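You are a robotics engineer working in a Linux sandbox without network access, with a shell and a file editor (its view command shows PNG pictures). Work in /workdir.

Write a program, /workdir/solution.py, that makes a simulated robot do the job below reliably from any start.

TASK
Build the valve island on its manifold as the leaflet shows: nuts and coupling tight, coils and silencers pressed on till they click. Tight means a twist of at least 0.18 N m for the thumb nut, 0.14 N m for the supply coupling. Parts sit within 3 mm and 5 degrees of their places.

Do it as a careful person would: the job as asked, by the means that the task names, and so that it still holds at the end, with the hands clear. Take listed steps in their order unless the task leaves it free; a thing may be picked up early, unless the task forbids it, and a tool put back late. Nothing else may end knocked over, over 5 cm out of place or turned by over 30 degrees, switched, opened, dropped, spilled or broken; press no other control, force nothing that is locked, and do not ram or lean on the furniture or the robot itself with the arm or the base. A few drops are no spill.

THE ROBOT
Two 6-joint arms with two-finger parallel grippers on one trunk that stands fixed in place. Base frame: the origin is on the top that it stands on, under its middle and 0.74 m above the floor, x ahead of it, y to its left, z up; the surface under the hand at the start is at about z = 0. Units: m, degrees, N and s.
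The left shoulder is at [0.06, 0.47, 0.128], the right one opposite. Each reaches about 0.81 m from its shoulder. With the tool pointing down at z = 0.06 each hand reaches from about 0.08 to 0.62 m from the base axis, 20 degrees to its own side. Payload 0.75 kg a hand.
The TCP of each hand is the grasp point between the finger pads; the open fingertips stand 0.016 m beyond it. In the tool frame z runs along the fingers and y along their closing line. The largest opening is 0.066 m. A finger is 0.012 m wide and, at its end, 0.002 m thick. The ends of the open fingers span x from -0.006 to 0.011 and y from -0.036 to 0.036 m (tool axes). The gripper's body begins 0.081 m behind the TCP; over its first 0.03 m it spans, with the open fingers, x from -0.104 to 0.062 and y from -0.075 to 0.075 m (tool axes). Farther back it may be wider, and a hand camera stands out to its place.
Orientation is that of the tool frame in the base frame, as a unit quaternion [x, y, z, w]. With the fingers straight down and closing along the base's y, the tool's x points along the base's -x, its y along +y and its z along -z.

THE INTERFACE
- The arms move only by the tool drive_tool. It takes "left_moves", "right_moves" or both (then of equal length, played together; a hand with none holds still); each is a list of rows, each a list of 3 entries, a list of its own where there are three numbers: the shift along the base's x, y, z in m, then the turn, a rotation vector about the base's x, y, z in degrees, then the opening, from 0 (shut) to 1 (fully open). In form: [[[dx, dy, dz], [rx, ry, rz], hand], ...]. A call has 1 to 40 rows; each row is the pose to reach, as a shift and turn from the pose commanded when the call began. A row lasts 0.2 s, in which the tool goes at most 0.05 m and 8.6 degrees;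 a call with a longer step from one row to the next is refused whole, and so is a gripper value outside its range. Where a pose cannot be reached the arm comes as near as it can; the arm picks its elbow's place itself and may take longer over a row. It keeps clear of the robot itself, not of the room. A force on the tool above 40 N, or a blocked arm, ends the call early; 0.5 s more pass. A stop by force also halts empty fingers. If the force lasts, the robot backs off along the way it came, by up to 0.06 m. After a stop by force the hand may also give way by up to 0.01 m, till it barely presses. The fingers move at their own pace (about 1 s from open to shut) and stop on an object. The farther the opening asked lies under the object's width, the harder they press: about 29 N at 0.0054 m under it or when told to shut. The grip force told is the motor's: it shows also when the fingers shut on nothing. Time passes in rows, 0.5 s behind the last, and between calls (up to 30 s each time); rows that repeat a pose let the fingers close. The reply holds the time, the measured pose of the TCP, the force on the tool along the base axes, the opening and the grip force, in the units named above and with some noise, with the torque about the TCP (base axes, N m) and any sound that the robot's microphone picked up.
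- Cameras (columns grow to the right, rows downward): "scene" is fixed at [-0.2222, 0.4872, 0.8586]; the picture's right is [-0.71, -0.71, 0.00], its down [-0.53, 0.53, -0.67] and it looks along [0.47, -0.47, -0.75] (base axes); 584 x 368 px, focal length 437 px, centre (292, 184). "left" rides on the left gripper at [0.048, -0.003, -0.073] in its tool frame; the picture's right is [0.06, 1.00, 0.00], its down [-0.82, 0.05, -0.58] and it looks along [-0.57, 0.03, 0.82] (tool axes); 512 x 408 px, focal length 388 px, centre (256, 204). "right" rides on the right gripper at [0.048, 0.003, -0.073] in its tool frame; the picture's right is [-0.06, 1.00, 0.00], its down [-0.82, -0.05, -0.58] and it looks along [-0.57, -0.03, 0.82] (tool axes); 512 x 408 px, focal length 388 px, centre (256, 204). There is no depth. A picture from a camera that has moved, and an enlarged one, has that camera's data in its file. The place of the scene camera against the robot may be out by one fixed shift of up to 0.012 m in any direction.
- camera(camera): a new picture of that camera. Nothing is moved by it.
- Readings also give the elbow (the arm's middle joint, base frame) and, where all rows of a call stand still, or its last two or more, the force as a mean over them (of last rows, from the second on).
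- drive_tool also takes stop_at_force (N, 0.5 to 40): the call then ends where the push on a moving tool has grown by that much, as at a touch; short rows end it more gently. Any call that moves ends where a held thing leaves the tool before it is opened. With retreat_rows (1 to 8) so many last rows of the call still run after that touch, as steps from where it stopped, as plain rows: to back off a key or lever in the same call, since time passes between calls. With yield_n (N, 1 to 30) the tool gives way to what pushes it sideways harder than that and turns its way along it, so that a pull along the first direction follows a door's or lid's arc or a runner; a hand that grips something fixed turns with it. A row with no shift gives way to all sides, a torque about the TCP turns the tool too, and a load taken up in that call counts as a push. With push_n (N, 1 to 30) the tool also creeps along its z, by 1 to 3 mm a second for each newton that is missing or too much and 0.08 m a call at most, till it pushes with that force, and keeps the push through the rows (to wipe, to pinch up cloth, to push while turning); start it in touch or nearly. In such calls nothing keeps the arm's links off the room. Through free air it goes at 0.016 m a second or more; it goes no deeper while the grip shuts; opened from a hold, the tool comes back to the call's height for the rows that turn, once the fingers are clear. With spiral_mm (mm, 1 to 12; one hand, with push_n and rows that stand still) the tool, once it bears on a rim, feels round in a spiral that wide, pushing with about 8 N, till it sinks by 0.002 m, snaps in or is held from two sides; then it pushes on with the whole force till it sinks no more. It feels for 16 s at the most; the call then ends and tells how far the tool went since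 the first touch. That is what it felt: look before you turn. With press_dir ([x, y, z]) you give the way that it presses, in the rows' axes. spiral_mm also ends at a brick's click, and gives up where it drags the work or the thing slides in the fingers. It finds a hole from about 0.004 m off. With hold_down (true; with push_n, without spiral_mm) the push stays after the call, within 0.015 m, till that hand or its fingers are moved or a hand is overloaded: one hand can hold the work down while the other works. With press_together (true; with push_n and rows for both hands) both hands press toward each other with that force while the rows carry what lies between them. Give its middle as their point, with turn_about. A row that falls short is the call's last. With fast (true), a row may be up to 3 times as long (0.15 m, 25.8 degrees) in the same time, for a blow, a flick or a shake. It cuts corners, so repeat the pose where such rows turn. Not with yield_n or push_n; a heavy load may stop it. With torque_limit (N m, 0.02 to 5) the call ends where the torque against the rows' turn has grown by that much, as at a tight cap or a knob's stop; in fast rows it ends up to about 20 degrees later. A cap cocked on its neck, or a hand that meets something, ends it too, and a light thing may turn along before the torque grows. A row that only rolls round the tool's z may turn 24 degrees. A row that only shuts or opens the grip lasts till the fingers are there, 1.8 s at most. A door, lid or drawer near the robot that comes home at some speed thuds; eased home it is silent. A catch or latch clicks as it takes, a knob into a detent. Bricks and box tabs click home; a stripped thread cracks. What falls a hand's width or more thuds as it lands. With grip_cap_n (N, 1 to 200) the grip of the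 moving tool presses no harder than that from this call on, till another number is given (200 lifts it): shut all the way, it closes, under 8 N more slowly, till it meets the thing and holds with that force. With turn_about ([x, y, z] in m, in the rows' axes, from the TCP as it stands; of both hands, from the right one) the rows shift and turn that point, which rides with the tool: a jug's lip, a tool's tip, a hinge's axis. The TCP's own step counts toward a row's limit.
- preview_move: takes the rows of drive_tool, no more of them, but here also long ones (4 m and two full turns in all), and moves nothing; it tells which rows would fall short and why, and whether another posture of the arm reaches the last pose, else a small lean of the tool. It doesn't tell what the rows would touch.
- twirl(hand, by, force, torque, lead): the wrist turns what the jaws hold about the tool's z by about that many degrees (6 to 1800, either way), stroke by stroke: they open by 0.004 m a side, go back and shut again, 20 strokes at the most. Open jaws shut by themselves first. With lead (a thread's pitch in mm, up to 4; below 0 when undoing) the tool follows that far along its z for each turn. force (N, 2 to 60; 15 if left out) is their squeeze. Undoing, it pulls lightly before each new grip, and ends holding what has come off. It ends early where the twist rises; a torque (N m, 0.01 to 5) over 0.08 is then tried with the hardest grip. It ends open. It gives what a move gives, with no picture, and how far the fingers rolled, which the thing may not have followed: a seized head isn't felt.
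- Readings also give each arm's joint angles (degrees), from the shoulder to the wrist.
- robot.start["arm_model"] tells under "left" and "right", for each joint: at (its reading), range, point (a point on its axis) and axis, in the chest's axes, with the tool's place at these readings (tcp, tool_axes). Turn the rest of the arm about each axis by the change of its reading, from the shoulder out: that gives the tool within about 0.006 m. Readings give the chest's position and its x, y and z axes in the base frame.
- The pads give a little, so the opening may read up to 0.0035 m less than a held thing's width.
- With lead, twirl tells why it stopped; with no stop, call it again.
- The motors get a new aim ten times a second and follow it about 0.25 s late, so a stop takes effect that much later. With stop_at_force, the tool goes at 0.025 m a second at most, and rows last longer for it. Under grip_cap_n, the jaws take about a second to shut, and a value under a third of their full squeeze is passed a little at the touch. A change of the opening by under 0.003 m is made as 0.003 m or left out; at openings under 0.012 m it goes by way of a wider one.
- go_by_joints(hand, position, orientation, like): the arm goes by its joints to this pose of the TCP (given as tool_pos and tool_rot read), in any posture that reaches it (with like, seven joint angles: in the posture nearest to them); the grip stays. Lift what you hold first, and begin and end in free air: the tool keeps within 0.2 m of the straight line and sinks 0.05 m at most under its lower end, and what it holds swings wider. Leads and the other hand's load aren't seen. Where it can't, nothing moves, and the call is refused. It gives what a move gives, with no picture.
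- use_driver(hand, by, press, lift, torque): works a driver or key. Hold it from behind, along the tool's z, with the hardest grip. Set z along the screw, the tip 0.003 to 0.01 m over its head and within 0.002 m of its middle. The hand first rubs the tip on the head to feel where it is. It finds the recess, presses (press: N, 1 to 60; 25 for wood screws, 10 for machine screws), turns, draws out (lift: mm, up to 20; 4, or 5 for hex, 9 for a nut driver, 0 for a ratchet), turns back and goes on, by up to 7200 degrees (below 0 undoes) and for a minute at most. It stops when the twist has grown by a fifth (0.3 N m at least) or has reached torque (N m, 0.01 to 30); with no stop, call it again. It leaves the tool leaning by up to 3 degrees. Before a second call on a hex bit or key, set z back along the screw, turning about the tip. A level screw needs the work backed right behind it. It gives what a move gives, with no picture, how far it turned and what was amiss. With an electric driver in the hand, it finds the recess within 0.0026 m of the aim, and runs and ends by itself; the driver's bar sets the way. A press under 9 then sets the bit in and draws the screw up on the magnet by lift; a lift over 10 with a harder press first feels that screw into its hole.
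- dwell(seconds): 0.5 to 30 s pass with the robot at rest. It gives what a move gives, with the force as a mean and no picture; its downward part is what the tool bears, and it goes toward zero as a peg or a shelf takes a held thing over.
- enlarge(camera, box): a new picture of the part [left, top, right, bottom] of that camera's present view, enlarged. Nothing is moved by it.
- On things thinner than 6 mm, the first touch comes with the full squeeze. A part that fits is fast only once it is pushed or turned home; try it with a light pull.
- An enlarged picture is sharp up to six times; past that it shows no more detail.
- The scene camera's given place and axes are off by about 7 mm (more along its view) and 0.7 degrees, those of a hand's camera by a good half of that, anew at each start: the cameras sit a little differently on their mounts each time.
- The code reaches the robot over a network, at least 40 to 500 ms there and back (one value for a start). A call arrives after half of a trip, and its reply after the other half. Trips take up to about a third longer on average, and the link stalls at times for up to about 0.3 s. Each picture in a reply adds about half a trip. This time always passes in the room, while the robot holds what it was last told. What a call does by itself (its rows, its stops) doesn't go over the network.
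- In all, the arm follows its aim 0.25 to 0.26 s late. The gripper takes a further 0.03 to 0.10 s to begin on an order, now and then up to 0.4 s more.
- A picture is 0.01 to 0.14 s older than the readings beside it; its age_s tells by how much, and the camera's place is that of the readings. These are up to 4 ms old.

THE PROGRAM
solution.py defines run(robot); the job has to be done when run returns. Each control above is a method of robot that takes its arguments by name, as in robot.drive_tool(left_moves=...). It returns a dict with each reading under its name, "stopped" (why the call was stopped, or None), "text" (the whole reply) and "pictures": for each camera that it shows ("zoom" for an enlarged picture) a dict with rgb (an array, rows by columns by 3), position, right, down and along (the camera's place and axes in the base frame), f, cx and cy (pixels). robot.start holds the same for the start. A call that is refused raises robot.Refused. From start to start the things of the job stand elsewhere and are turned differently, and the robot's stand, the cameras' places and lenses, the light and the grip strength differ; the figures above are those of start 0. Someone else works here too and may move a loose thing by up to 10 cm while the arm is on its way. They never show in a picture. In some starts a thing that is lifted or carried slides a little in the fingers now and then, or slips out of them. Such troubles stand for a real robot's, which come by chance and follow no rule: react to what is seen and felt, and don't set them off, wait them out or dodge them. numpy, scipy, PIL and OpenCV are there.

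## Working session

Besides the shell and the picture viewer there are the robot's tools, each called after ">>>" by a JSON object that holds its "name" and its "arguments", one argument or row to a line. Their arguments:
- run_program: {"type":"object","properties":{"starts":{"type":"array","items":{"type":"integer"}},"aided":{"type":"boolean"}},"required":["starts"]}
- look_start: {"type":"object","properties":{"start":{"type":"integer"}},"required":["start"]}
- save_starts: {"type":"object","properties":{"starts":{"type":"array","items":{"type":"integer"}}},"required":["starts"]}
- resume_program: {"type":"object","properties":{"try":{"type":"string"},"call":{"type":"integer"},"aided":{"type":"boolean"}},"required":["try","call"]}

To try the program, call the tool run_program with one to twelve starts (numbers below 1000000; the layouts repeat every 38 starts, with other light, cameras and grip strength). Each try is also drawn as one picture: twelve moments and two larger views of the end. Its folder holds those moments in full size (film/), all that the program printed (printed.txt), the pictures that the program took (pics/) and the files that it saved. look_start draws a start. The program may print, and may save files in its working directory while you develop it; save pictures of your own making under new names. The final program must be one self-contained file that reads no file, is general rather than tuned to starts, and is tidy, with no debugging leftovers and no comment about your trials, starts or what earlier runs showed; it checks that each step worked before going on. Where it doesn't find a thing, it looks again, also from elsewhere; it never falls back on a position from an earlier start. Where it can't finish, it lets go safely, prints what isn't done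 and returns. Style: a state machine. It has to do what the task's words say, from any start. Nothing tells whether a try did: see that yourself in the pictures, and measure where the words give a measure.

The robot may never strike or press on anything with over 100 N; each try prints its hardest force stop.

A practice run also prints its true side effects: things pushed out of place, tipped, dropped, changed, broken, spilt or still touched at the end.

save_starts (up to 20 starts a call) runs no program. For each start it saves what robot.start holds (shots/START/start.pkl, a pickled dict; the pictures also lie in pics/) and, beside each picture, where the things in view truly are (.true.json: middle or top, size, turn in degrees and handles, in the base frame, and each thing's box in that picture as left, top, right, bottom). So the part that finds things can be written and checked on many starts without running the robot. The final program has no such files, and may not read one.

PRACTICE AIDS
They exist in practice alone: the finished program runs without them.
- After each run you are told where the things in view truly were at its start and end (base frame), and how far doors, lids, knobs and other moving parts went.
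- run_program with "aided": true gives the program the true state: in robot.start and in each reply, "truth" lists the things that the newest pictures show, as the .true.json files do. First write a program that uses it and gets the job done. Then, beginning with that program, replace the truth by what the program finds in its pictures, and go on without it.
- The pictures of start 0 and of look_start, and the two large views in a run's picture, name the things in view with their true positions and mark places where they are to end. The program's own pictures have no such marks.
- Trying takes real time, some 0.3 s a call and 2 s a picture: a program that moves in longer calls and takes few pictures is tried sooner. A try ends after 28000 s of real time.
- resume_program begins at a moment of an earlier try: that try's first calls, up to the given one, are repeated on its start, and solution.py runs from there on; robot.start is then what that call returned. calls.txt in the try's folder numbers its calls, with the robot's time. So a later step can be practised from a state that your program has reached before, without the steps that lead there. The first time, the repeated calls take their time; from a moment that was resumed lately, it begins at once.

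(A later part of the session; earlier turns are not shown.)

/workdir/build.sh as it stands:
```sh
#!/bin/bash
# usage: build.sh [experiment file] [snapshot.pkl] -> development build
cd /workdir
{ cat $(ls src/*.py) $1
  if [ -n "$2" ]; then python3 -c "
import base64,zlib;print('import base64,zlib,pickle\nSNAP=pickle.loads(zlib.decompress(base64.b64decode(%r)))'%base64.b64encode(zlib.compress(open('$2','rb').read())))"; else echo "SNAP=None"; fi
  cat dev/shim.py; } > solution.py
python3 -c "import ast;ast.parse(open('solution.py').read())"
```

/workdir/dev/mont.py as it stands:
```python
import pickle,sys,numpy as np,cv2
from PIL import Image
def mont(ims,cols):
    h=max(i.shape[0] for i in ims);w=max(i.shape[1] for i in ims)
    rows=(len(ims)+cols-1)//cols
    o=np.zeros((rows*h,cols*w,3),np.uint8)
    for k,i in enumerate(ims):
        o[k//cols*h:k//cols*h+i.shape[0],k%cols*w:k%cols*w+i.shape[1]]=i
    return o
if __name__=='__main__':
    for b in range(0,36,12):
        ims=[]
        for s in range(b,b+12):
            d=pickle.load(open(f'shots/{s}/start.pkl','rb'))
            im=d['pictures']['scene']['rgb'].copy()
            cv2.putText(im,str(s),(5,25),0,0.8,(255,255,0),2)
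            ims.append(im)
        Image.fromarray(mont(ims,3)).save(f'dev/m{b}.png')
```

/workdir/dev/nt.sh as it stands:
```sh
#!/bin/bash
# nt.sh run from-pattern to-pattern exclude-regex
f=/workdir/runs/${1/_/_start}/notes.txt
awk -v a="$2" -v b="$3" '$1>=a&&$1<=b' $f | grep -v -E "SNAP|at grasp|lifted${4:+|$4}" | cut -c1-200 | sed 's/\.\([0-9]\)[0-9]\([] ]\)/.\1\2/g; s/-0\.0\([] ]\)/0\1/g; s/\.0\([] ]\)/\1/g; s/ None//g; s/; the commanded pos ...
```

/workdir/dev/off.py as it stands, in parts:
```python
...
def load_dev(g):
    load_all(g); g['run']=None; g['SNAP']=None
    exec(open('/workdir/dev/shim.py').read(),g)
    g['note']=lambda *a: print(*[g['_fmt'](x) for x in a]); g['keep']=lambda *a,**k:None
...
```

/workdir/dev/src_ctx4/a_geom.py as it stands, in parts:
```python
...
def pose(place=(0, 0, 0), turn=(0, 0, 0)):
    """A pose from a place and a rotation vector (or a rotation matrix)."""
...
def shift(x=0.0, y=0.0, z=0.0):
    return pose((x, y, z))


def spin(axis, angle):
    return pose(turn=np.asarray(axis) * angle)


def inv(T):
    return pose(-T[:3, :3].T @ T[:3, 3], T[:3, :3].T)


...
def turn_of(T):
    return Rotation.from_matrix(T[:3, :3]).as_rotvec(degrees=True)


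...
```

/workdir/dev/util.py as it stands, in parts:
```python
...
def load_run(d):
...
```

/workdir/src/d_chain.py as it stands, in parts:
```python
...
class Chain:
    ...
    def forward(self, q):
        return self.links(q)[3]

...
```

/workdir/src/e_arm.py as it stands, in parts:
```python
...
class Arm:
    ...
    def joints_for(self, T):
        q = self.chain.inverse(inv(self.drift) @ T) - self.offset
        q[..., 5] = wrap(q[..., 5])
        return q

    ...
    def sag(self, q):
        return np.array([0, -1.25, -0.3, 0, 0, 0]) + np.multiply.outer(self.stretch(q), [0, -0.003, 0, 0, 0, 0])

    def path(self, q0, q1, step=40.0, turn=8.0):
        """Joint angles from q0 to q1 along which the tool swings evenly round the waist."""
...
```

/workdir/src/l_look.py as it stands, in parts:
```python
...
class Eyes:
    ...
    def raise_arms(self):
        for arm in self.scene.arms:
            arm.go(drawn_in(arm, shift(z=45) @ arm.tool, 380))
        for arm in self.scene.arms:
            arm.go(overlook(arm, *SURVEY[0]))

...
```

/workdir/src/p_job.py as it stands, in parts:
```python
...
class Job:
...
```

```bash
cd /workdir/dev && cat > slips.py <<'E'
from off import *
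import sys
load_dev(globals())
np.set_printoptions(precision=0,suppress=True,linewidth=200)
for d in sorted(glob.glob(f'/workdir/runs/{sys.argv[1]}_*')):
    L=pickle.load(open(d+'/log.pkl','rb')); b=L[0].get('base',0); tg=None; ng=0
    for i,e in enumerate(L):
        r=e['r']
        if e['name']=='drive_tool':
            h='left' if 'left_moves' in e['kw'] else 'right'; rows=e['kw'][h+'_moves']
            if len(rows)==1 and rows[0][2]==0: tg=(r['clock'],np.array(r[h+'_tool_pos'])*1000); ng+=1
            if r['stopped'] and 'left the tool' in r['stopped']:
                p=np.array(r[h+'_tool_pos'])*1000
                print(d[-9:],i+b,'t=%.0f'%r['clock'],'since grip %.1f'%(r['clock']-tg[0]),tg[1],p,r['stopped'][:28],len(rows),r.get('heard'),[x['r'].get('heard') for x in L[i+1:i+4]])
E
python3 slips.py 028
```

```text
28_start0 378 t=951 since grip 1.6 [123. -46.  18.] [124. -45.  39.] stopped in row 5 (right hand 5 None [None, None, None]
28_start0 491 t=1260 since grip 4.0 [ 389. -308.   31.] [ 387. -308.  158.] stopped in row 6 (right hand 21 None [None, None, None]
28_start1 120 t=325 since grip 1.4 [178. 176.  33.] [178. 177.  52.] stopped in row 4 (left hand) 4 None [None, None, None]
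28_start1 603 t=1474 since grip 3.8 [160. -51.  30.] [161. -51. 159.] stopped in row 7 (right hand 24 None [None, None, None]
28_start2 450 t=1140 since grip 4.0 [128. -13.  25.] [129. -16. 148.] stopped in row 6 (left hand) 30 None [None, None, None]
28_start2 482 t=1246 since grip 4.0 [136.  61.  28.] [138.  59. 156.] stopped in row 7 (left hand) 27 None [None, None, None]
28_start7 167 t=486 since grip 4.7 [402. 359.  19.] [405. 347. 150.] stopped in row 8 (left hand) 32 thud [None, None, None]
28_start7 355 t=1017 since grip 4.7 [121. -42.  22.] [129. -46. 153.] stopped in row 8 (right hand 24 thud [None, None, None]
```

```bash
cd /workdir && python3 - <<'E'
import pickle,glob,os,time
for d in sorted(glob.glob('runs/028_*')):
    L=pickle.load(open(d+'/log.pkl','rb'))
    print(d,len(L),'real in calls %.0f'%sum(e['dt'] for e in L),'clock',L[-1]['r']['clock'],'pics',sum(e['name'] in('camera','enlarge') for e in L),'pic time %.0f'%sum(e['dt'] for e in L if e['name'] in('camera','enlarge')),time.strftime('%H:%M',time.gmtime(os.path.getmtime(d+'/log.pkl'))))
E
grep "MOVE\|TROUBLE\|MISSED" runs/028_start0/notes.txt | cut -c1-110 | tail -22; du -sh runs; df -h /workdir | tail -1
```

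```text
runs/028_start0 958 real in calls 2005 clock 2330.5 pics 224 pic time 141 16:56
runs/028_start1 935 real in calls 2153 clock 2535.4 pics 279 pic time 171 17:02
runs/028_start2 901 real in calls 1958 clock 2211.3 pics 199 pic time 136 16:55
runs/028_start4 253 real in calls 409 clock 595.7 pics 102 pic time 50 16:28
runs/028_start6 745 real in calls 1716 clock 1955.2 pics 185 pic time 137 16:52
runs/028_start7 366 real in calls 896 clock 1066.4 pics 105 pic time 85 16:35
243 MOVE clamp bar left 1 5.65 True [305.56 395.97] [130.00 130.00 0.00]
260 MOVE clamp bar right 2 2.58 False [129.57 128.20] [285.53 -68.39 66.00]
288 MOVE thumb nut 1 left 6 0.00 False [465.75 158.72] [285.48 29.61 76.00]
342 MOVE thumb nut 2 right 6 0.00 False [179.91 -171.61] [285.59 -166.39 76.00]
354 MOVE thumb nut 2 left 2 3.62 True [430.64 55.53] [120.00 -40.00 0.00]
370 MOVE thumb nut 2 right 2 0.00 False [122.17 -41.21] [285.59 -166.39 76.00]
378 TROUBLE the part slipped out of the right hand
387 MOVE thumb nut 2 right 4 0.00 False [122.97 -31.22] [285.59 -166.39 76.00]
456 MOVE thumb nut 1 left 6 0.00 False [285.48 29.61] [285.48 29.61 76.00]
480 MOVE coil on station 1 right 2 1.00 False [393.96 -313.86] [314.50 -11.38 78.00]
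491 TROUBLE the part slipped out of the right hand
500 MOVE coil on station 1 right 33 1.00 False [450.91 -254.44] [314.50 -11.38 78.00]
526 MOVE coil on station 2 right 0 0.84 False [413.23 -61.92] [314.52 -49.38 78.00]
552 MOVE coil on station 4 right 159 14.22 True [401.39 -295.68] [107.88 -47.00 27.00]
566 MOVE coil on station 4 left 6 6.00 True [120.19 -38.28] [153.25 25.63 0.00]
585 MOVE coil on station 4 right 0 0.00 False [150.99 16.99] [314.57 -125.38 78.00]
609 MOVE silencer 1 right 211 6.96 True [438.38 -392.40] [120.00 -40.00 0.00]
625 MOVE silencer 1 left 28 0.05 False [122.37 -39.24] [328.48 29.63 44.00]
650 MOVE silencer 2 right 211 6.91 True [241.05 -520.85] [120.00 -40.00 0.00]
666 MOVE silencer 2 right 24 0.00 False [120.63 -37.87] [328.59 -166.37 44.00]
810 MOVE supply coupling right 69 6.29 True [203.96 -173.92] [120.00 -40.00 0.00]
824 MOVE supply coupling left 3 0.00 False [121.20 -36.80] [307.45 71.62 44.00]
1007M	runs
/dev/vda        252G  2.7G   79G   4% /
```

```bash
cd /workdir && dev/nt.sh 028_0 59 130 "STATE|guess" | grep identify | cut -c1-130; echo; dev/nt.sh 028_0 690 960 "STATE|guess|TRUE|regrip" | cut -c1-120 | awk '/stroke/{n++; if(n%6!=1) next} {print}'
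```

```text
61 identify [288.6 198.8] ((red valve 112) (blanking block 52) (silver valve 32)) red valve 0.77
63 identify [205.7 279.7] ((silver valve 67) (red valve 27) (silencer 21)) silver valve 0.69
65 identify [304 396] ((clamp bar 238)) clamp bar 0.72
67 identify [438.7 222.7] ((blanking block 123) (coil 44) (supply coupling 24)) blanking block 0.80
69 identify [465.3 157.8] ((thumb nut 90) (silencer 36) (supply coupling 16)) thumb nut 0.84
71 identify [431.6 53.7] ((thumb nut 96) (silencer 22) (supply coupling 7)) thumb nut 0.86
73 identify [412.3 -62.2] ((coil 116) (blanking block 42) (silver valve 33)) coil 0.85
77 identify [451.6 -255.4] ((coil 116) (blanking block 47) (silencer 27)) coil 0.69
79 identify [394.2 -314.9] ((coil 119) (silencer 30) (blanking block 28)) coil 0.83
81 identify [437.2 -392.7] ((silencer 68) (supply coupling 7) (coil 3)) silencer 0.75
83 identify [240.1 -520.5] ((silencer 71) (coil 6) (thumb nut 4)) silencer 0.79
85 identify [140.4 -84] ((silver valve 48) (blanking block 46) (red valve 40)) silver valve 0.65
87 identify [140.4 -84] ((silver valve 71) (blanking block 39) (coil 29)) silver valve 0.63
90 identify [140.4 -84] ((silver valve 82) (blanking block 38) (red valve 36)) silver valve 0.64
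92 identify [187.7 -173.7] ((thumb nut 49) (silencer 22) (supply coupling 17)) thumb nut 0.48
94 identify [187.7 -173.7] ((silencer 36) (supply coupling 33) (thumb nut 19)) thumb nut 0.48
97 identify [187.7 -173.7] ((supply coupling 21) (silencer 17) (thumb nut 8)) thumb nut 0.48
99 identify [594.3 -335.4] ((blanking block 41) (coil -2) (silver valve -4)) blanking block 0.26
101 identify [594.3 -335.4] ((blanking block 40) (coil 4) (supply coupling 3)) blanking block 0.26
103 identify [594.3 -335.4] ((blanking block 31) (coil 3) (supply coupling 3)) blanking block 0.26
106 identify [196.8 261] ((silver valve 71) (blanking block 42) (coil 39)) silver valve 0.68
108 identify [196.8 261] ((silver valve 90) (red valve 42) (blanking block 38)) silver valve 0.68
110 identify [503.8 673.9] ((blanking block 57) (silver valve 37) (coil 14)) blanking block 0.28
112 identify [503.8 673.9] ((blanking block 39) (supply coupling 8) (silver valve 6)) blanking block 0.28
115 identify [503.8 673.9] ((supply coupling -12) (silencer -28) (silver valve -32)) blanking block 0.28
117 identify [611.8 675] ((supply coupling -6) (blanking block -25) (silencer -30)) supply coupling 0.25
119 identify [677.5 653.9] ((supply coupling -5) (blanking block -12) (silencer -17)) supply coupling 0.29
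122 identify [64.7 -4.3] ((blanking block 14) (silver valve 0) (supply coupling -2)) blanking block 0.25
124 identify [64.7 -4.3] ((blanking block 15) (supply coupling 4) (silver valve -5)) blanking block 0.30

690 inspect silencer 2 0.6 0.8 [0.2 0 0.1 -0.7 -0.1 0.7] (0.8 0.8 0.4 0.3 0.26)
727 identify [609.1 676.6] ((blanking block 65) (coil 20) (silver valve 12)) blanking block 0.34
729 identify [609.1 676.6] ((blanking block 27) (silencer 25) (coil 11)) blanking block 0.34
732 identify [609.1 676.6] ((supply coupling -12) (thumb nut -13) (coil -22)) blanking block 0.34
734 identify [678.5 663.5] ((supply coupling 0) (thumb nut 0) (coil -3)) supply coupling 0.29
738 identify [564 -326.3] ((blanking block 35) (coil 13) (supply coupling -2)) blanking block 0.22
740 identify [564 -326.3] ((blanking block 27) (coil 13) (silver valve 4)) blanking block 0.22
742 identify [564 -326.3] ((blanking block 29) (coil 12) (supply coupling 3)) blanking block 0.22
744 identify [198.9 -153.9] ((coil 39) (silencer 21) (thumb nut 19)) coil 0.36
747 identify [198.9 -153.9] ((supply coupling 26) (silencer 25) (coil 24)) coil 0.36
749 identify [198.9 -153.9] ((coil 17) (silencer 12) (supply coupling 12)) coil 0.36
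752 identify [61.3 -2.6] ((blanking block 9) (silver valve 6) (coil 1)) blanking block 0.26
755 identify [350.4 637.1] ((coil 13) (blanking block 6) (supply coupling 3)) coil 0.23
757 identify [350.4 637.1] ((blanking block 29) (coil 24) (silver valve 8)) coil 0.39
794 identify [598.4 675.8] ((blanking block 69) (coil 22) (supply coupling 19)) blanking block 0.34
796 identify [598.4 675.8] ((blanking block 36) (silencer 30) (coil 25)) blanking block 0.34
799 identify [598.4 675.8] ((thumb nut -12) (supply coupling -12) (coil -23)) blanking block 0.34
801 identify [630.6 661.1] ((supply coupling -5) (thumb nut -16) (silver valve -18)) supply coupling 0.24
805 identify [208.2 -181.7] ((supply coupling 37) (coil 25) (thumb nut 21)) supply coupling 0.70
807 identify [208.2 -181.7] ((coil 32) (thumb nut 28) (silencer 25)) supply coupling 0.70
810 identify [208.2 -181.7] ((supply coupling 17) (thumb nut 16) (silencer 14)) supply coupling 0.70
810 MOVE supply coupling right 69 6.2 True [203.9 -173.9] [120 -40 0]
812 hover supply coupling 29.6 0.68
813    close 0.6 -2.1 [0 -1 0.8 -0.2 0 0]
815 gripped 25.5 26 28.4 [0.1 -0.4 0.1 0.1 -0.1 -0.1]
818 held 0.5 0.5 77.6 [0 0 -0.3 0.1 -0.1 0] 
822 released [0.7 -3.4 -0.2 -0.5 -0.5 0]
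824 MOVE supply coupling left 3 0 False [121.2 -36.8] [307.4 71.6 44]
828 hover supply coupling 23.3 0.70
829    close 0.5 -2.2 [-1.3 2.6 0 0 0 0.2]
832 gripped 23.1 26 29 [-1.5 -0.3 -0.2 0 -0.2 0]
833 sector (12 108)
835 held 0.7 0.7 109.8 [0.5 -0.2 -0.6 0 0.3 0] 
835 island 0.7 180 [0.2 -0.6 1.9 0.1 -0.3 0]
835 error [2.5 -0.8 33.5 0.1 0 0]
837 held 0.7 0.7 103.6 [0.5 -0.3 -0.4 0 0.3 0.2] 
837 island 0.7 172.5 [0 0 0 0 -0.1 0]
838 held 0.5 0.6 188.2 [0.3 0 -1.1 0.4 0.4 0.1] 
838 error [-0.9 -0.3 12.1 0.2 0 0.3]
840 aligned (0 0) [0 -0.5 13.6 0.3 -0.3 0.1] 1
841 dipped [0.7 -0.2 7.6 0.2 -0.9 0.2]
842 pushed [0.6 -0.2 7.6 0.3 -0.6 0.1]
843 stroke 91.9 [0.9 -0.4 7.5 2.4 -1.3] 6.6 0.04x 23.1
844 pulled -0.1 [0.8 -0.2 7.3 2.5 -1.4 -91.6] (-3.7 6.4 -17.90)
875 stroke 59.7 [1.2 0.3 4 2.6 -1.2] 5.4 0.04x 23.3
906 stroke 59.9 [0.6 -0.3 6.9 1.7 -1] 4.2 0.03x 23.3
936 stroke 59.2 [0.3 -1.1 3.1 1.7 -1.2] 2.9 0.00x 23.5
949 tighten (0.29x 0.34x) 23.5
952 released [0.7 -0.1 2.8 1.9 -0.9 -61.2]
956 inspect supply coupling 0.7 0.7 [-0.4 -0.2 -0.2 0.1 1.7 -13.4] (0.7 0.6 0.7 0.7 0.7 0.60)
```

```bash
cd /workdir/dev && python3 hv.py 3 1 028_0:92,94,97,805,807,810 028_1:612,615,617
```

```text
Traceback (most recent call last):
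  File "/workdir/dev/hv.py", line 7, in <module>
    r,cs=a.split(':'); L=load_run(f'/workdir/runs/{r.replace("_","_start")}')
                         ~~~~~~~~^^^^^^^^^^^^^^^^^^^^^^^^^^^^^^^^^^^^^^^^^^^^
  File "/workdir/dev/util.py", line 16, in load_run
    assert fs[k].endswith(c+'.png'),(fs[k],c)
           ~~~~~~~~~~~~~~^^^^^^^^^^
AssertionError: ('/workdir/runs/028_start0/pics/1019_left.png', 'right')
```

View /workdir/dev/a.png

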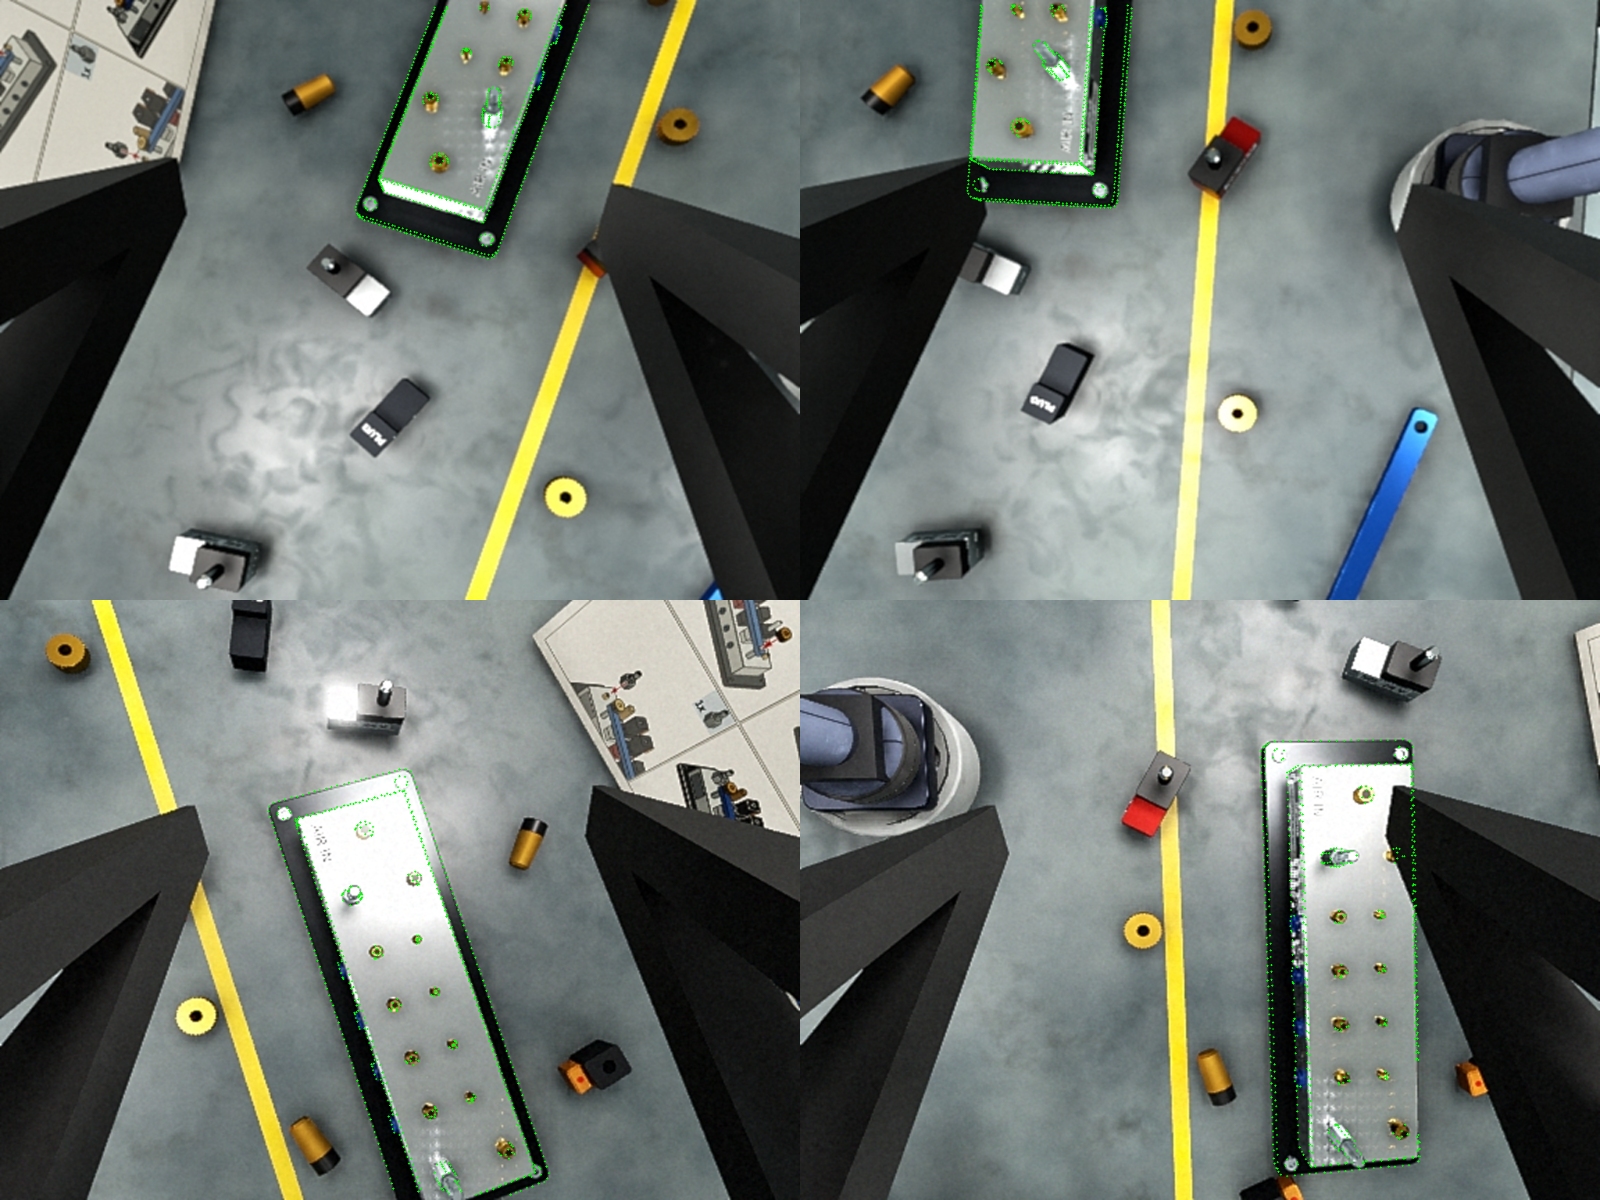

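```bash
cd /workdir/dev && sed -n 8,22p util.py && sed -i "s/fs=sorted(glob.glob(\(.*\)))$/fs=sorted(glob.glob(\1),key=lambda f:(int(f.split('\/')[-1].split('_')[0]),f))/" util.py && python3 hv.py 3 1 028_0:92,94,97,805,807,810 028_1:612,615,617 && echo done
```

```text
def load_run(d):
    L=pickle.load(open(d+'/log.pkl','rb'))
    fs=sorted(f for f in glob.glob(d+'/pics/*.png') if not os.path.basename(f).startswith('000_'))
    k=len(fs)-sum(len(e['r']['pictures']) for e in L[1:])
    if 'base' not in L[0]: L[0]['base']=len(open(d+'/calls.txt').read().splitlines())-len(L)+1
    for e in L:
        if e['name']=='start': continue
        for c,p in e['r']['pictures'].items():
            assert fs[k].endswith(c+'.png'),(fs[k],c)
            p['file']=fs[k];k+=1
    return L
def pic(e):
    p=list(e['r']['pictures'].values())[0]
    if 'rgb' not in p: p['rgb']=np.array(Image.open(p['file']).convert('RGB'))
    return pTraceback (most recent call last):
  File "/workdir/dev/hv.py", line 7, in <module>
    r,cs=a.split(':'); L=load_run(f'/workdir/runs/{r.replace("_","_start")}')
                         ~~~~~~~~^^^^^^^^^^^^^^^^^^^^^^^^^^^^^^^^^^^^^^^^^^^^
  File "/workdir/dev/util.py", line 16, in load_run
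    assert fs[k].endswith(c+'.png'),(fs[k],c)
           ~~~~~~~~~~~~~~^^^^^^^^^^
AssertionError: ('/workdir/runs/028_start0/pics/1019_left.png', 'right')
```

```bash
cd /workdir/dev && sed -i "s/    fs=sorted(f for f in glob.glob(d+'\/pics\/\*.png') if not os.path.basename(f).startswith('000_'))/    fs=sorted((f for f in glob.glob(d+'\/pics\/*.png') if not os.path.basename(f).startswith('000_')),key=lambda f:(int(os.path.basename(f).split('_')[0]),f))/" util.py && python3 hv.py 3 1 028_0:92,94,97,805,807,810 028_1:612,615,617 && echo done
```

```text
done
```

View /workdir/dev/a.png

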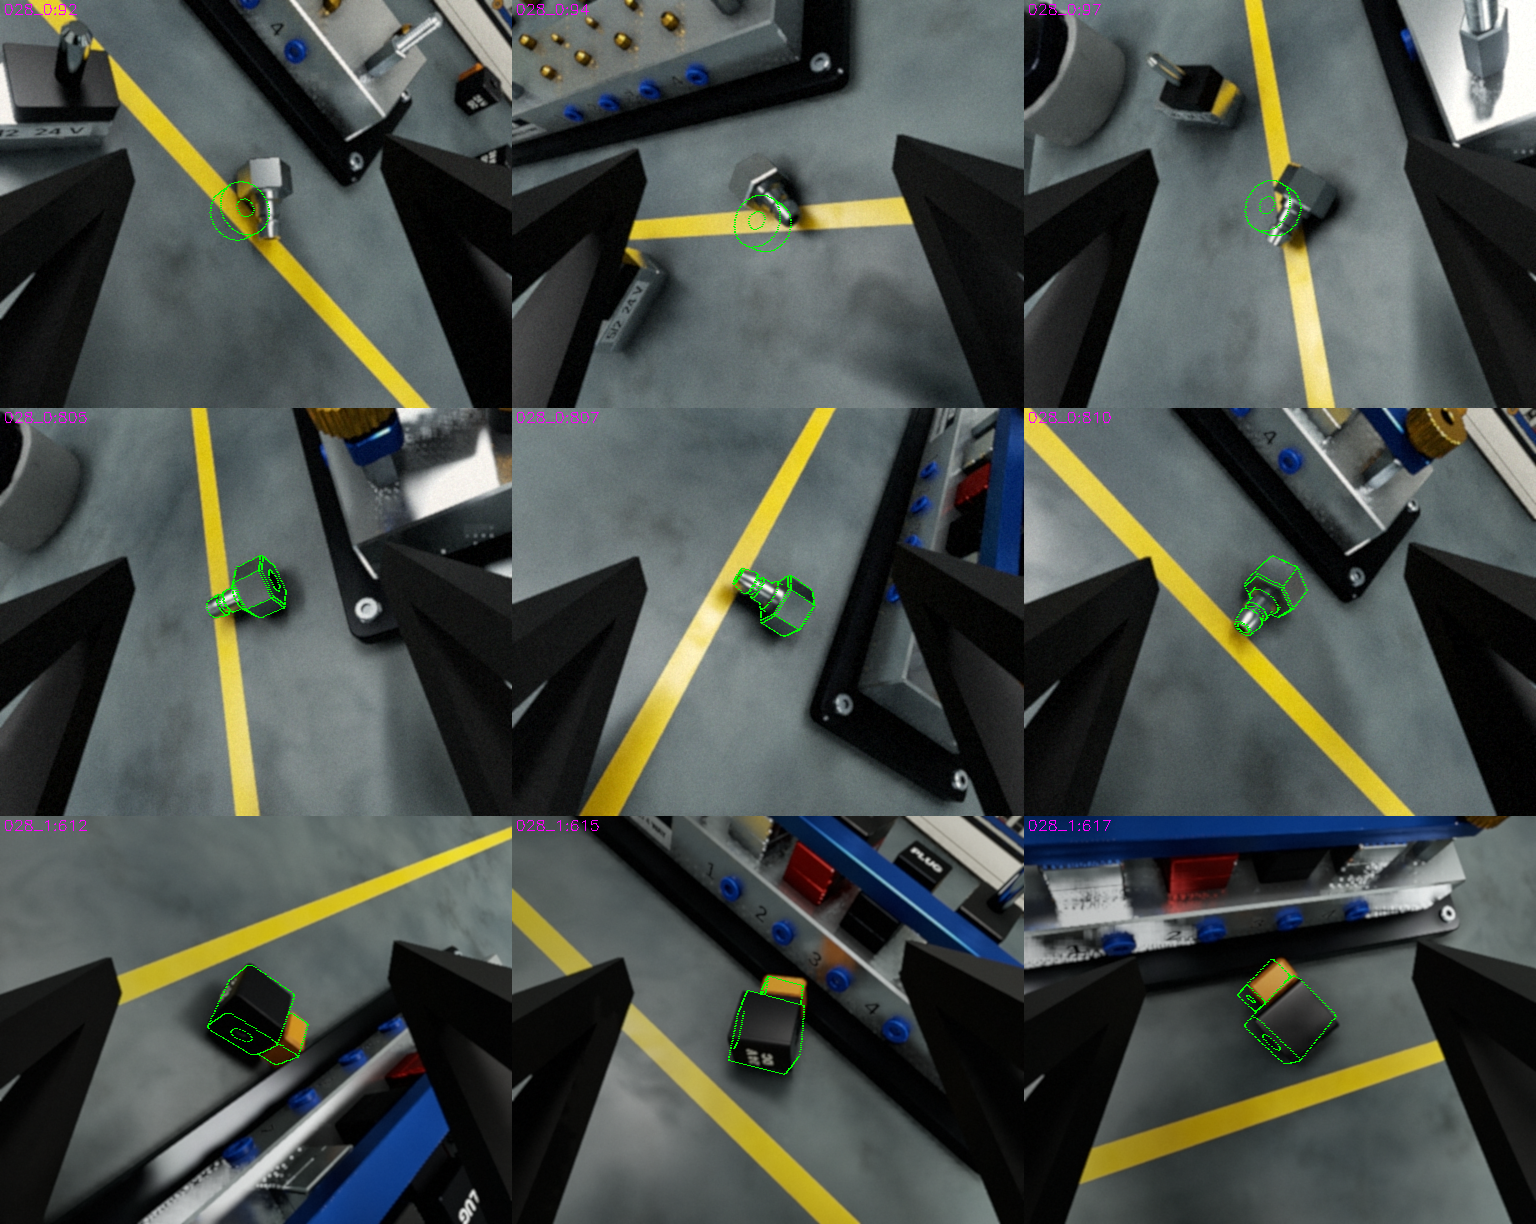

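```bash
cd /workdir/dev && python3 - <<'E'
from off import *
L=load_run('/workdir/runs/028_start1')
for i in range(657,677):
    e=L[i]; r=e['r']
    c=[(np.round(np.array(t['centre'])*1000).tolist(),t['yaw'],t['tilt']) for t in r.get('truth',[]) if 'coil' in t['name'] and t['centre'][2]<0.085]
    print(i,e['name'][:5],r['clock'],np.round(np.array(r.get('right_tool_pos',[0]*3))*1000),r.get('right_gripper_width'),r.get('right_force'),r.get('heard'),c)
E
python3 hv.py 3 1 028_1:659,660,665
```

```text
Traceback (most recent call last):
  File "<stdin>", line 6, in <module>
KeyError: 'clock'
```

View /workdir/dev/a.png

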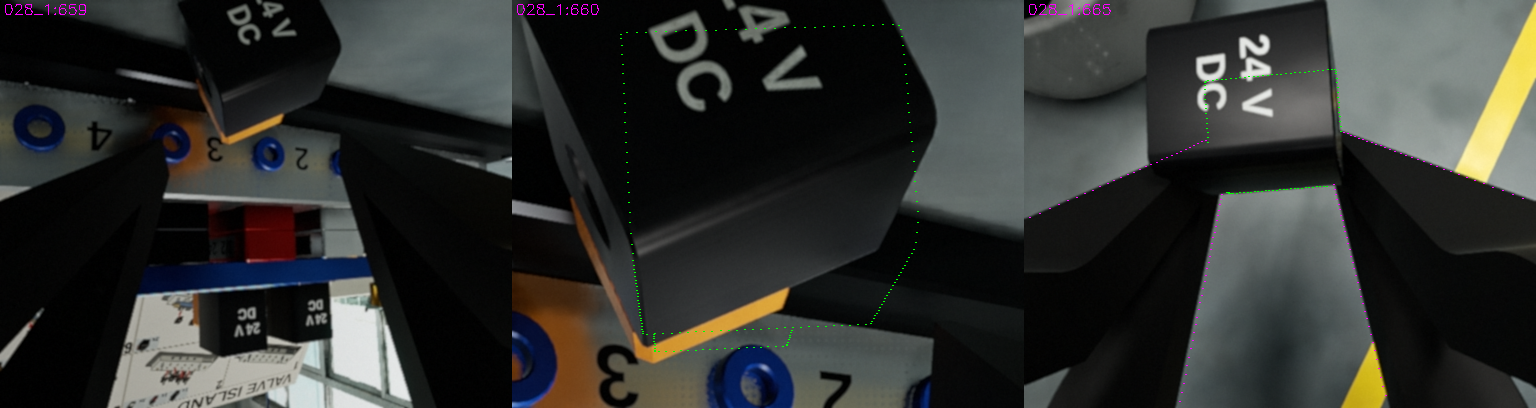

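```bash
cd /workdir/dev && python3 - <<'E'
from off import *
L=load_run('/workdir/runs/028_start1')
for i in range(661,676):
    e=L[i]; r=e['r']
    c=[(np.round(np.array(t['centre'])*1000).tolist(),t['yaw'],t['tilt']) for t in r.get('truth',[]) if 'coil' in t['name'] and t['centre'][2]<0.085]
    print(i,e['name'][:5],r.get('clock'),np.round(np.array(r.get('right_tool_pos',[0]*3))*1000),r.get('right_gripper_width'),r.get('right_force'),r.get('heard'),c)
E
```

```text
661 drive 1682.3 [229. -85.  27.] 0.0421 [0.0, 1.0, 1.3] None [([214.0, -85.0, 12.0], 33.0, 90)]
662 drive 1683.7 [228. -85.  27.] 0.0266 [0.0, 0.4, -0.2] None [([212.0, -82.0, 12.0], 127.0, 90)]
663 drive 1685.1 [227. -86.  44.] 0.0266 [0.3, 2.2, -2.3] None [([211.0, -83.0, 30.0], 107.0, 90)]
664 drive 1691.8 [124. -51.  70.] 0.0263 [0.3, 1.3, -0.5] None [([114.0, -38.0, 74.0], -60.0, 81)]
665 camer None [0 0 0] None None None [([114.0, -38.0, 74.0], -60.0, 81)]
666 drive 1693.5 [125. -56.  51.] 0.0263 [0.3, 0.2, -0.2] None [([114.0, -42.0, 54.0], -61.0, 81)]
667 drive 1695.9 [125. -56.  40.] 0.0263 [1.7, 1.3, -1.6] None [([115.0, -42.0, 43.0], -61.0, 81)]
668 drive 1697.5 [124. -57.  39.] 0.0263 [0.1, 2.2, -0.5] None [([114.0, -43.0, 42.0], -61.0, 81)]
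669 drive 1698.8 [125. -57.  39.] 0.0302 [1.1, 2.1, 0.8] None [([114.0, -41.0, 29.0], -58.0, 78)]
670 drive 1701.2 [124. -58.  63.] 0.0302 [0.4, 2.0, -1.2] None [([113.0, -41.0, 54.0], -59.0, 78)]
671 drive 1702.8 [124. -59.  93.] 0.0302 [1.5, 1.1, -1.4] None [([113.0, -42.0, 83.0], -58.0, 78)]
672 drive 1715.0 [ 309. -515.  335.] 0.0302 [-0.3, 0.5, -2.5] None []
673 drive 1723.7 [ 308. -515.  336.] 0.0302 [0.1, 0.9, 0.0] None []
674 drive 1725.9 [ 308. -515.  336.] 0.0302 [0.6, 0.8, -1.2] None []
675 camer None [0 0 0] None None None []
```

```bash
cd /workdir/dev && python3 - <<'E'
from off import *
L=load_run('/workdir/runs/028_start1')
for i in list(range(525,531))+list(range(537,545)):
    e=L[i]; r=e['r']; rows=e['kw']['left_moves']
    print(i,np.round(np.array(r['left_tool_pos'])*1000,1),r['left_joint angles'],r['left_force'],len(rows),np.round(np.array(rows[-1][0])*1000,1),np.round(rows[-1][1]),(r['stopped'] or '')[-30:])
E
cd ..; grep -h regrip runs/028_start*/notes.txt | awk '{print $3,$4}' | python3 -c "
import sys,numpy as np
a=np.loadtxt(sys.stdin); print(len(a),np.percentile(a[:,0],[0,5,50,95,100]),np.percentile(a[:,1],[0,5,50,95,100])); print(a[np.abs(a[:,0])>3].tolist())"
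```

```text
525 [278.7  31.6  95.2] [62.9, 29.8, 0.0, 72.5, 1.4, 78.9, -22.0] [2.0, -6.1, 1.9] 1 [0. 0. 0.] [0. 0. 0.] 
526 [278.7  31.5  95.2] [63.0, 29.8, 0.0, 72.5, 1.3, 78.9, -22.0] [0.0, 3.0, -19.2] 3 [ 0.6 -4.4 19.1] [-2. -1. -0.] 
527 [278.7  31.6  95.2] [63.0, 29.8, 0.0, 72.5, 1.3, 78.9, -22.0] [2.1, -2.2, 12.3] 3 [ -2.9   6.8 -34.5] [ 4.  2. -0.] 
528 [277.9  32.3  94.9] [62.9, 29.8, 0.0, 72.5, 1.5, 79.0, -88.0] [2.0, -1.8, 4.5] 18 [0. 0. 0.] [  -5.    2. -142.] d pose is now the measured one
529 [277.9  32.3  95. ] [62.9, 29.8, 0.0, 72.5, 1.5, 79.0, -87.7] [-3.0, 3.4, -4.0] 3 [ 1.2 -1.5  7.2] [-1. -1. -0.] 
530 [277.8  32.3  95. ] [62.9, 29.8, 0.0, 72.5, 1.5, 79.1, -91.5] [-2.7, 5.0, -4.9] 1 [0. 0. 0.] [-0. -0. -5.] 
537 [278.1  32.8  95. ] [62.6, 29.9, 0.0, 72.5, 2.2, 79.2, -126.8] [0.9, 0.4, -2.3] 1 [0. 0. 0.] [-0. -0. -5.] 
538 [278.2  33.   95. ] [62.6, 29.9, 0.0, 72.5, 2.2, 79.2, -132.0] [0.4, -2.1, -2.5] 1 [0. 0. 0.] [-0. -0. -5.] 
539 [278.2  33.   95. ] [62.6, 29.9, 0.0, 72.4, 2.2, 79.3, -132.2] [-2.3, 3.4, -7.7] 3 [0. 0. 0.] [ 0. -0.  1.] 
540 [278.2  32.6  95.7] [62.6, 29.9, 0.0, 72.3, 2.2, 79.4, -132.2] [-2.4, 4.2, -2.0] 1 [0. 0. 0.] [0. 0. 0.] 
541 [279.6  28.8 103.7] [62.5, 30.5, 0.0, 69.6, 2.6, 81.7, 167.3] [2.1, -4.9, 1.1] 37 [0. 0. 0.] [ -1.  -0. -60.] 
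542 [280.5  28.2 107.2] [62.1, 31.8, 0.0, 66.8, 3.6, 84.7, 167.2] [-3.8, 6.1, -2.8] 4 [ 1.  -3.2  6.8] [ 0.  1. -0.] 
543 [282.6  27.9 107.7] [61.8, 31.8, 0.0, 66.8, 3.7, 84.4, 167.2] [0.5, 0.0, -0.8] 1 [0. 0. 0.] [0. 0. 0.] 
544 [279.7  26.5 108.4] [62.1, 31.7, 0.0, 66.8, 3.9, 84.5, 167.2] [1.9, -2.3, 0.1] 1 [0. 0. 0.] [0. 0. 0.] 
103 [-3.49  -2.551 -1.35   0.966  8.42 ] [-2.62  -2.509 -1.26   1.221 12.27 ]
[[-3.49, 3.73], [-3.03, 1.05], [8.42, 12.27], [3.1, 8.31], [-3.38, 0.55]]
```

```bash
cd /workdir; for s in 0 1 2 6 7; do grep -E "STOP|tighten|regrip|MOVE thumb|MOVE supply" runs/028_start$s/notes.txt | awk '/STOP/{p=1} /MOVE/{p=0} p' | cut -c1-110 | sed "s/^/$s: /"; done
```

```text
0: 442 stroke 111.70 [-4.71 0.70 0.43 0.17 0.86] 0 -0.19x 24.50 STOP None
0: 449 tighten (0.18x 0.21x 0.28x 0.26x 0.30x 0.33x) 24.80 None
0: 465 stroke 57.27 [0.25 0.44 -1.16 -2.80 0.52] 0 -0.12x 24.50 STOP None
0: 473 tighten (0.23x 0.22x 0.23x 0.22x 0.27x 0.28x 0.34x) 24.50 None
0: 946 stroke 24.39 [0.91 -0.86 2.75 1.34 -1.13] 2.66 -0.29x 23.50 STOP None
0: 949 tighten (0.29x 0.34x) 23.50 None
1: 456 stroke 280.22 [7.99 -6.98 4.42 -1.99 -1.49] 6.43 -0.04x 24.50 STOP None
1: 474    regrip -1.35 -1.69
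1: 479    regrip -1.81 -2.00
1: 484    regrip -2.38 -2.49
1: 489    regrip -2.27 -1.92
1: 494    regrip -2.19 -2.02
1: 499    regrip -2.26 -2.18
1: 504    regrip -2.19 -2.51
1: 505 stroke 19.79 [0.91 -0.87 -3.35 0.86 -0.53] 0 -0.09x 24.50 STOP None
1: 511 tighten (0.14x 0.21x 0.23x 0.30x 0.37x) 24.50 None
1: 528 stroke 65.98 [0.08 2.55 -1.66 0.63 -1.16] 0 -0.09x 24.50 STOP None
1: 538 tighten (0.21x 0.15x 0.20x 0.19x 0.17x 0.23x 0.23x 0.23x 0.27x) 24.10 None
1: 543    regrip 8.42 12.27
1: 556 stroke 2.59 [1.44 0.12 -1.39 -0.29 2.59] 0 -0.15x 24.50 STOP None
1: 561 tighten (0.07x 0.24x 0.28x 0.30x) 24.10 None
2: 347 stroke 53.63 [-0.68 -1.70 -4.18 1.10 -2.19] 0 -0.08x 24.60 STOP None
2: 357 tighten (0.18x 0.25x 0.27x 0.33x 0.13x 0.20x 0.14x 0.05x 0.12x) 24.40 None
2: 362    regrip 3.10 8.31
2: 366 tighten (0.23x 0.27x 0.27x) 24.80 None
2: 384 stroke 60.89 [0.53 0.88 -1.40 -1.22 -1.16] 0 -0.13x 24.80 STOP None
2: 391 tighten (0.19x 0.21x 0.22x 0.25x 0.30x 0.32x) 24.80 None
2: 888 stroke 21.57 [1.46 -0.79 1.97 1.48 -0.27] 2.67 -0.20x 23.50 STOP None
2: 892 tighten (0.22x 0.26x 0.32x) 23.50 None
6: 335 stroke 16.87 [1.73 -0.79 -1.97 1.46 -0.39] 0 -0.12x 24.40 STOP None
6: 345 tighten (0.21x 0.25x 0.25x 0.24x 0.31x 0.24x 0.18x 0.12x 0.06x) 24.40 None
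6: 349    regrip 0.13 0.29
6: 359 tighten (0.20x 0.33x 0.26x 0.30x 0.09x 0.15x 0.23x -0.06x 0.07x) 22.90 None
6: 363    regrip 0.98 0.97
6: 371 tighten (0.28x 0.20x 0.16x 0.06x 0.09x 0.31x 0.38x) 24.60 None
6: 389 stroke 35.73 [-0.64 -1.13 -0.16 -0.40 1.26] 0 -0.14x 24.10 STOP None
6: 392 tighten (0.14x 0.15x) 24.30 None
6: 396    regrip 1.11 1.24
6: 406 tighten (0.15x 0.20x 0.19x 0.22x 0.22x 0.23x 0.25x 0.32x 0.34x) 24.30 None
```

```bash
cd /workdir/dev && python3 - <<'E'
from off import *
for s in (0,1,2,6):
    L=pickle.load(open(f'/workdir/runs/028_start{s}/log.pkl','rb'))
    for i,e in enumerate(L):
        r=e['r']
        if r.get('stopped') and 'torque' in r['stopped']:
            h='left' if 'left_moves' in e['kw'] else 'right'
            print(s,i,[ (L[j]['r'][h+'_force'][2],round(L[j]['r'][h+'_tool_pos'][2]*1000,1)) for j in (i-1,i,i+1,i+2)],'row',round(L[i+1]['kw'][h+'_moves'][-1][0][2]*1000,1))
E
```

```text
0 442 [(0.6, 94.1), (1.5, 93.5), (-11.7, 93.4), (-8.5, 93.4)] row 5.5
0 465 [(13.9, 95.5), (2.4, 94.8), (-1.2, 94.8), (-1.1, 94.7)] row 7.7
0 946 [(3.4, 69.0), (-0.3, 68.8), (-4.4, 68.8), (-6.4, 68.8)] row 7.1
1 456 [(13.7, 106.0), (-1.0, 102.9), (-2.8, 114.8), (0.9, 122.2)] row 22.7
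1 505 [(2.1, 93.9), (0.5, 94.1), (-11.8, 94.1), (-16.7, 94.1)] row 6.8
1 528 [(12.3, 95.2), (4.5, 94.9), (-4.0, 95.0), (-4.9, 95.0)] row 7.2
1 556 [(13.4, 95.5), (1.3, 94.5), (-12.9, 94.6), (-11.5, 94.7)] row 7.9
2 347 [(0.3, 92.9), (-0.9, 93.0), (-6.8, 93.1), (-4.9, 93.1)] row 8.7
2 384 [(14.2, 94.0), (-0.5, 93.4), (-1.8, 93.4), (-4.8, 93.4)] row 5.9
2 888 [(1.8, 67.1), (0.1, 67.0), (-5.3, 67.1), (-7.3, 67.1)] row 7.3
6 335 [(0.6, 91.1), (0.4, 91.0), (-9.1, 91.0), (-8.8, 91.0)] row 8.2
6 389 [(16.1, 90.8), (0.1, 90.6), (-2.5, 90.7), (-0.2, 90.7)] row 4.3
```

```bash
cd /workdir && grep -l preview runs/*/calls.txt | head; python3 - <<'E'
import pickle,glob
seen=set()
for f in sorted(glob.glob('runs/*/log.pkl')):
    try: L=pickle.load(open(f,'rb'))
    except Exception: continue
    for e in L:
        if isinstance(e,dict) and e.get('name')=='preview_move':
            t=e['r']['text']; k=t[:40]
            if k not in seen and len(seen)<4: seen.add(k); print(f,list(e['r']),t[:500],'\n')
L=pickle.load(open('runs/028_start6/log.pkl','rb')); print({k:v for k,v in L[537]['r'].items() if k not in('text','truth') and not k.startswith(('left','right_'))})
E
grep -rn "preview" dev/*.py | head -5
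```

```text
{'stopped': None, 'clock': 1428.6, 'right hand out of reach, approached as far as the arm can': "row 4 (row 4: the arm would meet the robot's body; short by 0.004 m and 0.0 degrees)", "right joints allow a turn about the tool's z of": [100.0, 0.0], 'chest position': [0.0001, -0.0001, 0.1279], 'chest axes': [[1.0, 0.0, 0.0], [0.0, 1.0, 0.0], [0.0, 0.0, 1.0]], 'pictures': {}}
```

```bash
cd /workdir && cat > dev/e18.py <<'E'
EXPERIMENT=1
def preview(arm,qs):
    base=arm.chain.forward(arm.q+arm.lag+arm.sag(arm.q))
    rows=[[((T[:3,3]-base[:3,3])/1000).tolist(),turn_of(T@inv(base)).tolist(),0.5] for T in arm.chain.forward(qs)]
    return arm.robot.preview_move(**{arm.name+'_moves':rows})
def run(robot):
    job=Job(robot); job.eyes.raise_arms(); out=[]
    arm=job.scene.arms[1]
    for centre,bearings in ((arm.chain.shoulder*[1,1,0],(0,50,100)),(np.zeros(3),(-90,-50,-10))):
      for b in bearings:
        for lean,az in ((0,0),(45,0),(45,90),(45,180),(45,270)):
            for roll in (0,90,180,270):
                Ts=np.array([pose(centre)@spin(Z,b)@shift(r,0,15)@spin(Z,az)@spin(Y,180+lean)@spin(Z,roll) for r in np.arange(300,69,-10)])
                qs=arm.joints_for(Ts)
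                ok=(qs>arm.chain.range[:,0]+2).all(1)&(qs<arm.chain.range[:,1]-2).all(1)
                if ok.sum()<5: continue
                qs=qs[ok]; p=arm.path(arm.q,qs[0]); p=p[np.linspace(0,len(p)-1,13).astype(int)[1:-1]]
                try: r=preview(arm,np.vstack([p,qs]))
                except robot.Refused as e: r=dict(text='REFUSED '+str(e))
                out.append(dict(centre=centre,b=b,lean=lean,az=az,roll=roll,qs=qs,r=np.arange(300,69,-10)[ok],reply=r))
    pickle.dump(out,open('prev.pkl','wb')); print(len(out))
E
./build.sh dev/e18.py
```

```text
(no output)
```

>>> {"name": "run_program", "arguments": {
  "starts": [4],
  "aided": true
}}

```text
start 4: the program ran to its end; ended at 22 s after 101 calls; force stops 0; side effects: none; picture: runs/029_start4/film.png
truly, at the start (base frame, m): silver air valve middle [0.333, 0.066, 0.03], turned -110.0 degrees; red air valve middle [0.166, -0.024, 0.03], turned -30.0 degrees; silver air valve middle [0.352, 0.287, 0.03], turned 100.0 degrees; blanking block middle [0.272, 0.149, 0.015], turned -22.0 degrees; clamp bar middle [0.052, 0.255, 0.005], turned 72.0 degrees; thumb nut middle [0.145, 0.162, 0.008], turned 160.0 degrees; thumb nut middle [0.154, -0.12, 0.008], turned 118.0 degrees; solenoid coil middle [0.239, -0.334, 0.014], turned -69.0 degrees; solenoid coil middle [0.407, -0.247, 0.014], turned 102.0 degrees; solenoid coil middle [0.232, -0.571, 0.014], turned -42.0 degrees; exhaust silencer middle [0.418, -0.068, 0.009], turned -129.0 degrees; exhaust silencer middle [0.201, -0.234, 0.009], turned 107.0 degrees; supply coupling middle [0.336, -0.431, 0.012], turned -78.0 degrees
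truly, at the end (base frame, m): silver air valve middle [0.333, 0.066, 0.03], turned -110.0 degrees; red air valve middle [0.166, -0.024, 0.03], turned -30.0 degrees; silver air valve middle [0.352, 0.287, 0.03], turned 100.0 degrees; blanking block middle [0.272, 0.149, 0.015], turned -22.0 degrees; clamp bar middle [0.052, 0.255, 0.005], turned 72.0 degrees; thumb nut middle [0.145, 0.162, 0.008], turned 160.0 degrees; thumb nut middle [0.154, -0.12, 0.008], turned 118.0 degrees; solenoid coil middle [0.239, -0.334, 0.014], turned -69.0 degrees; solenoid coil middle [0.407, -0.247, 0.014], turned 102.0 degrees; solenoid coil middle [0.232, -0.571, 0.014], turned -42.0 degrees; exhaust silencer middle [0.418, -0.068, 0.009], turned -129.0 degrees; exhaust silencer middle [0.201, -0.234, 0.009], turned 107.0 degrees; supply coupling middle [0.336, -0.431, 0.012], turned -78.0 degrees
97
```

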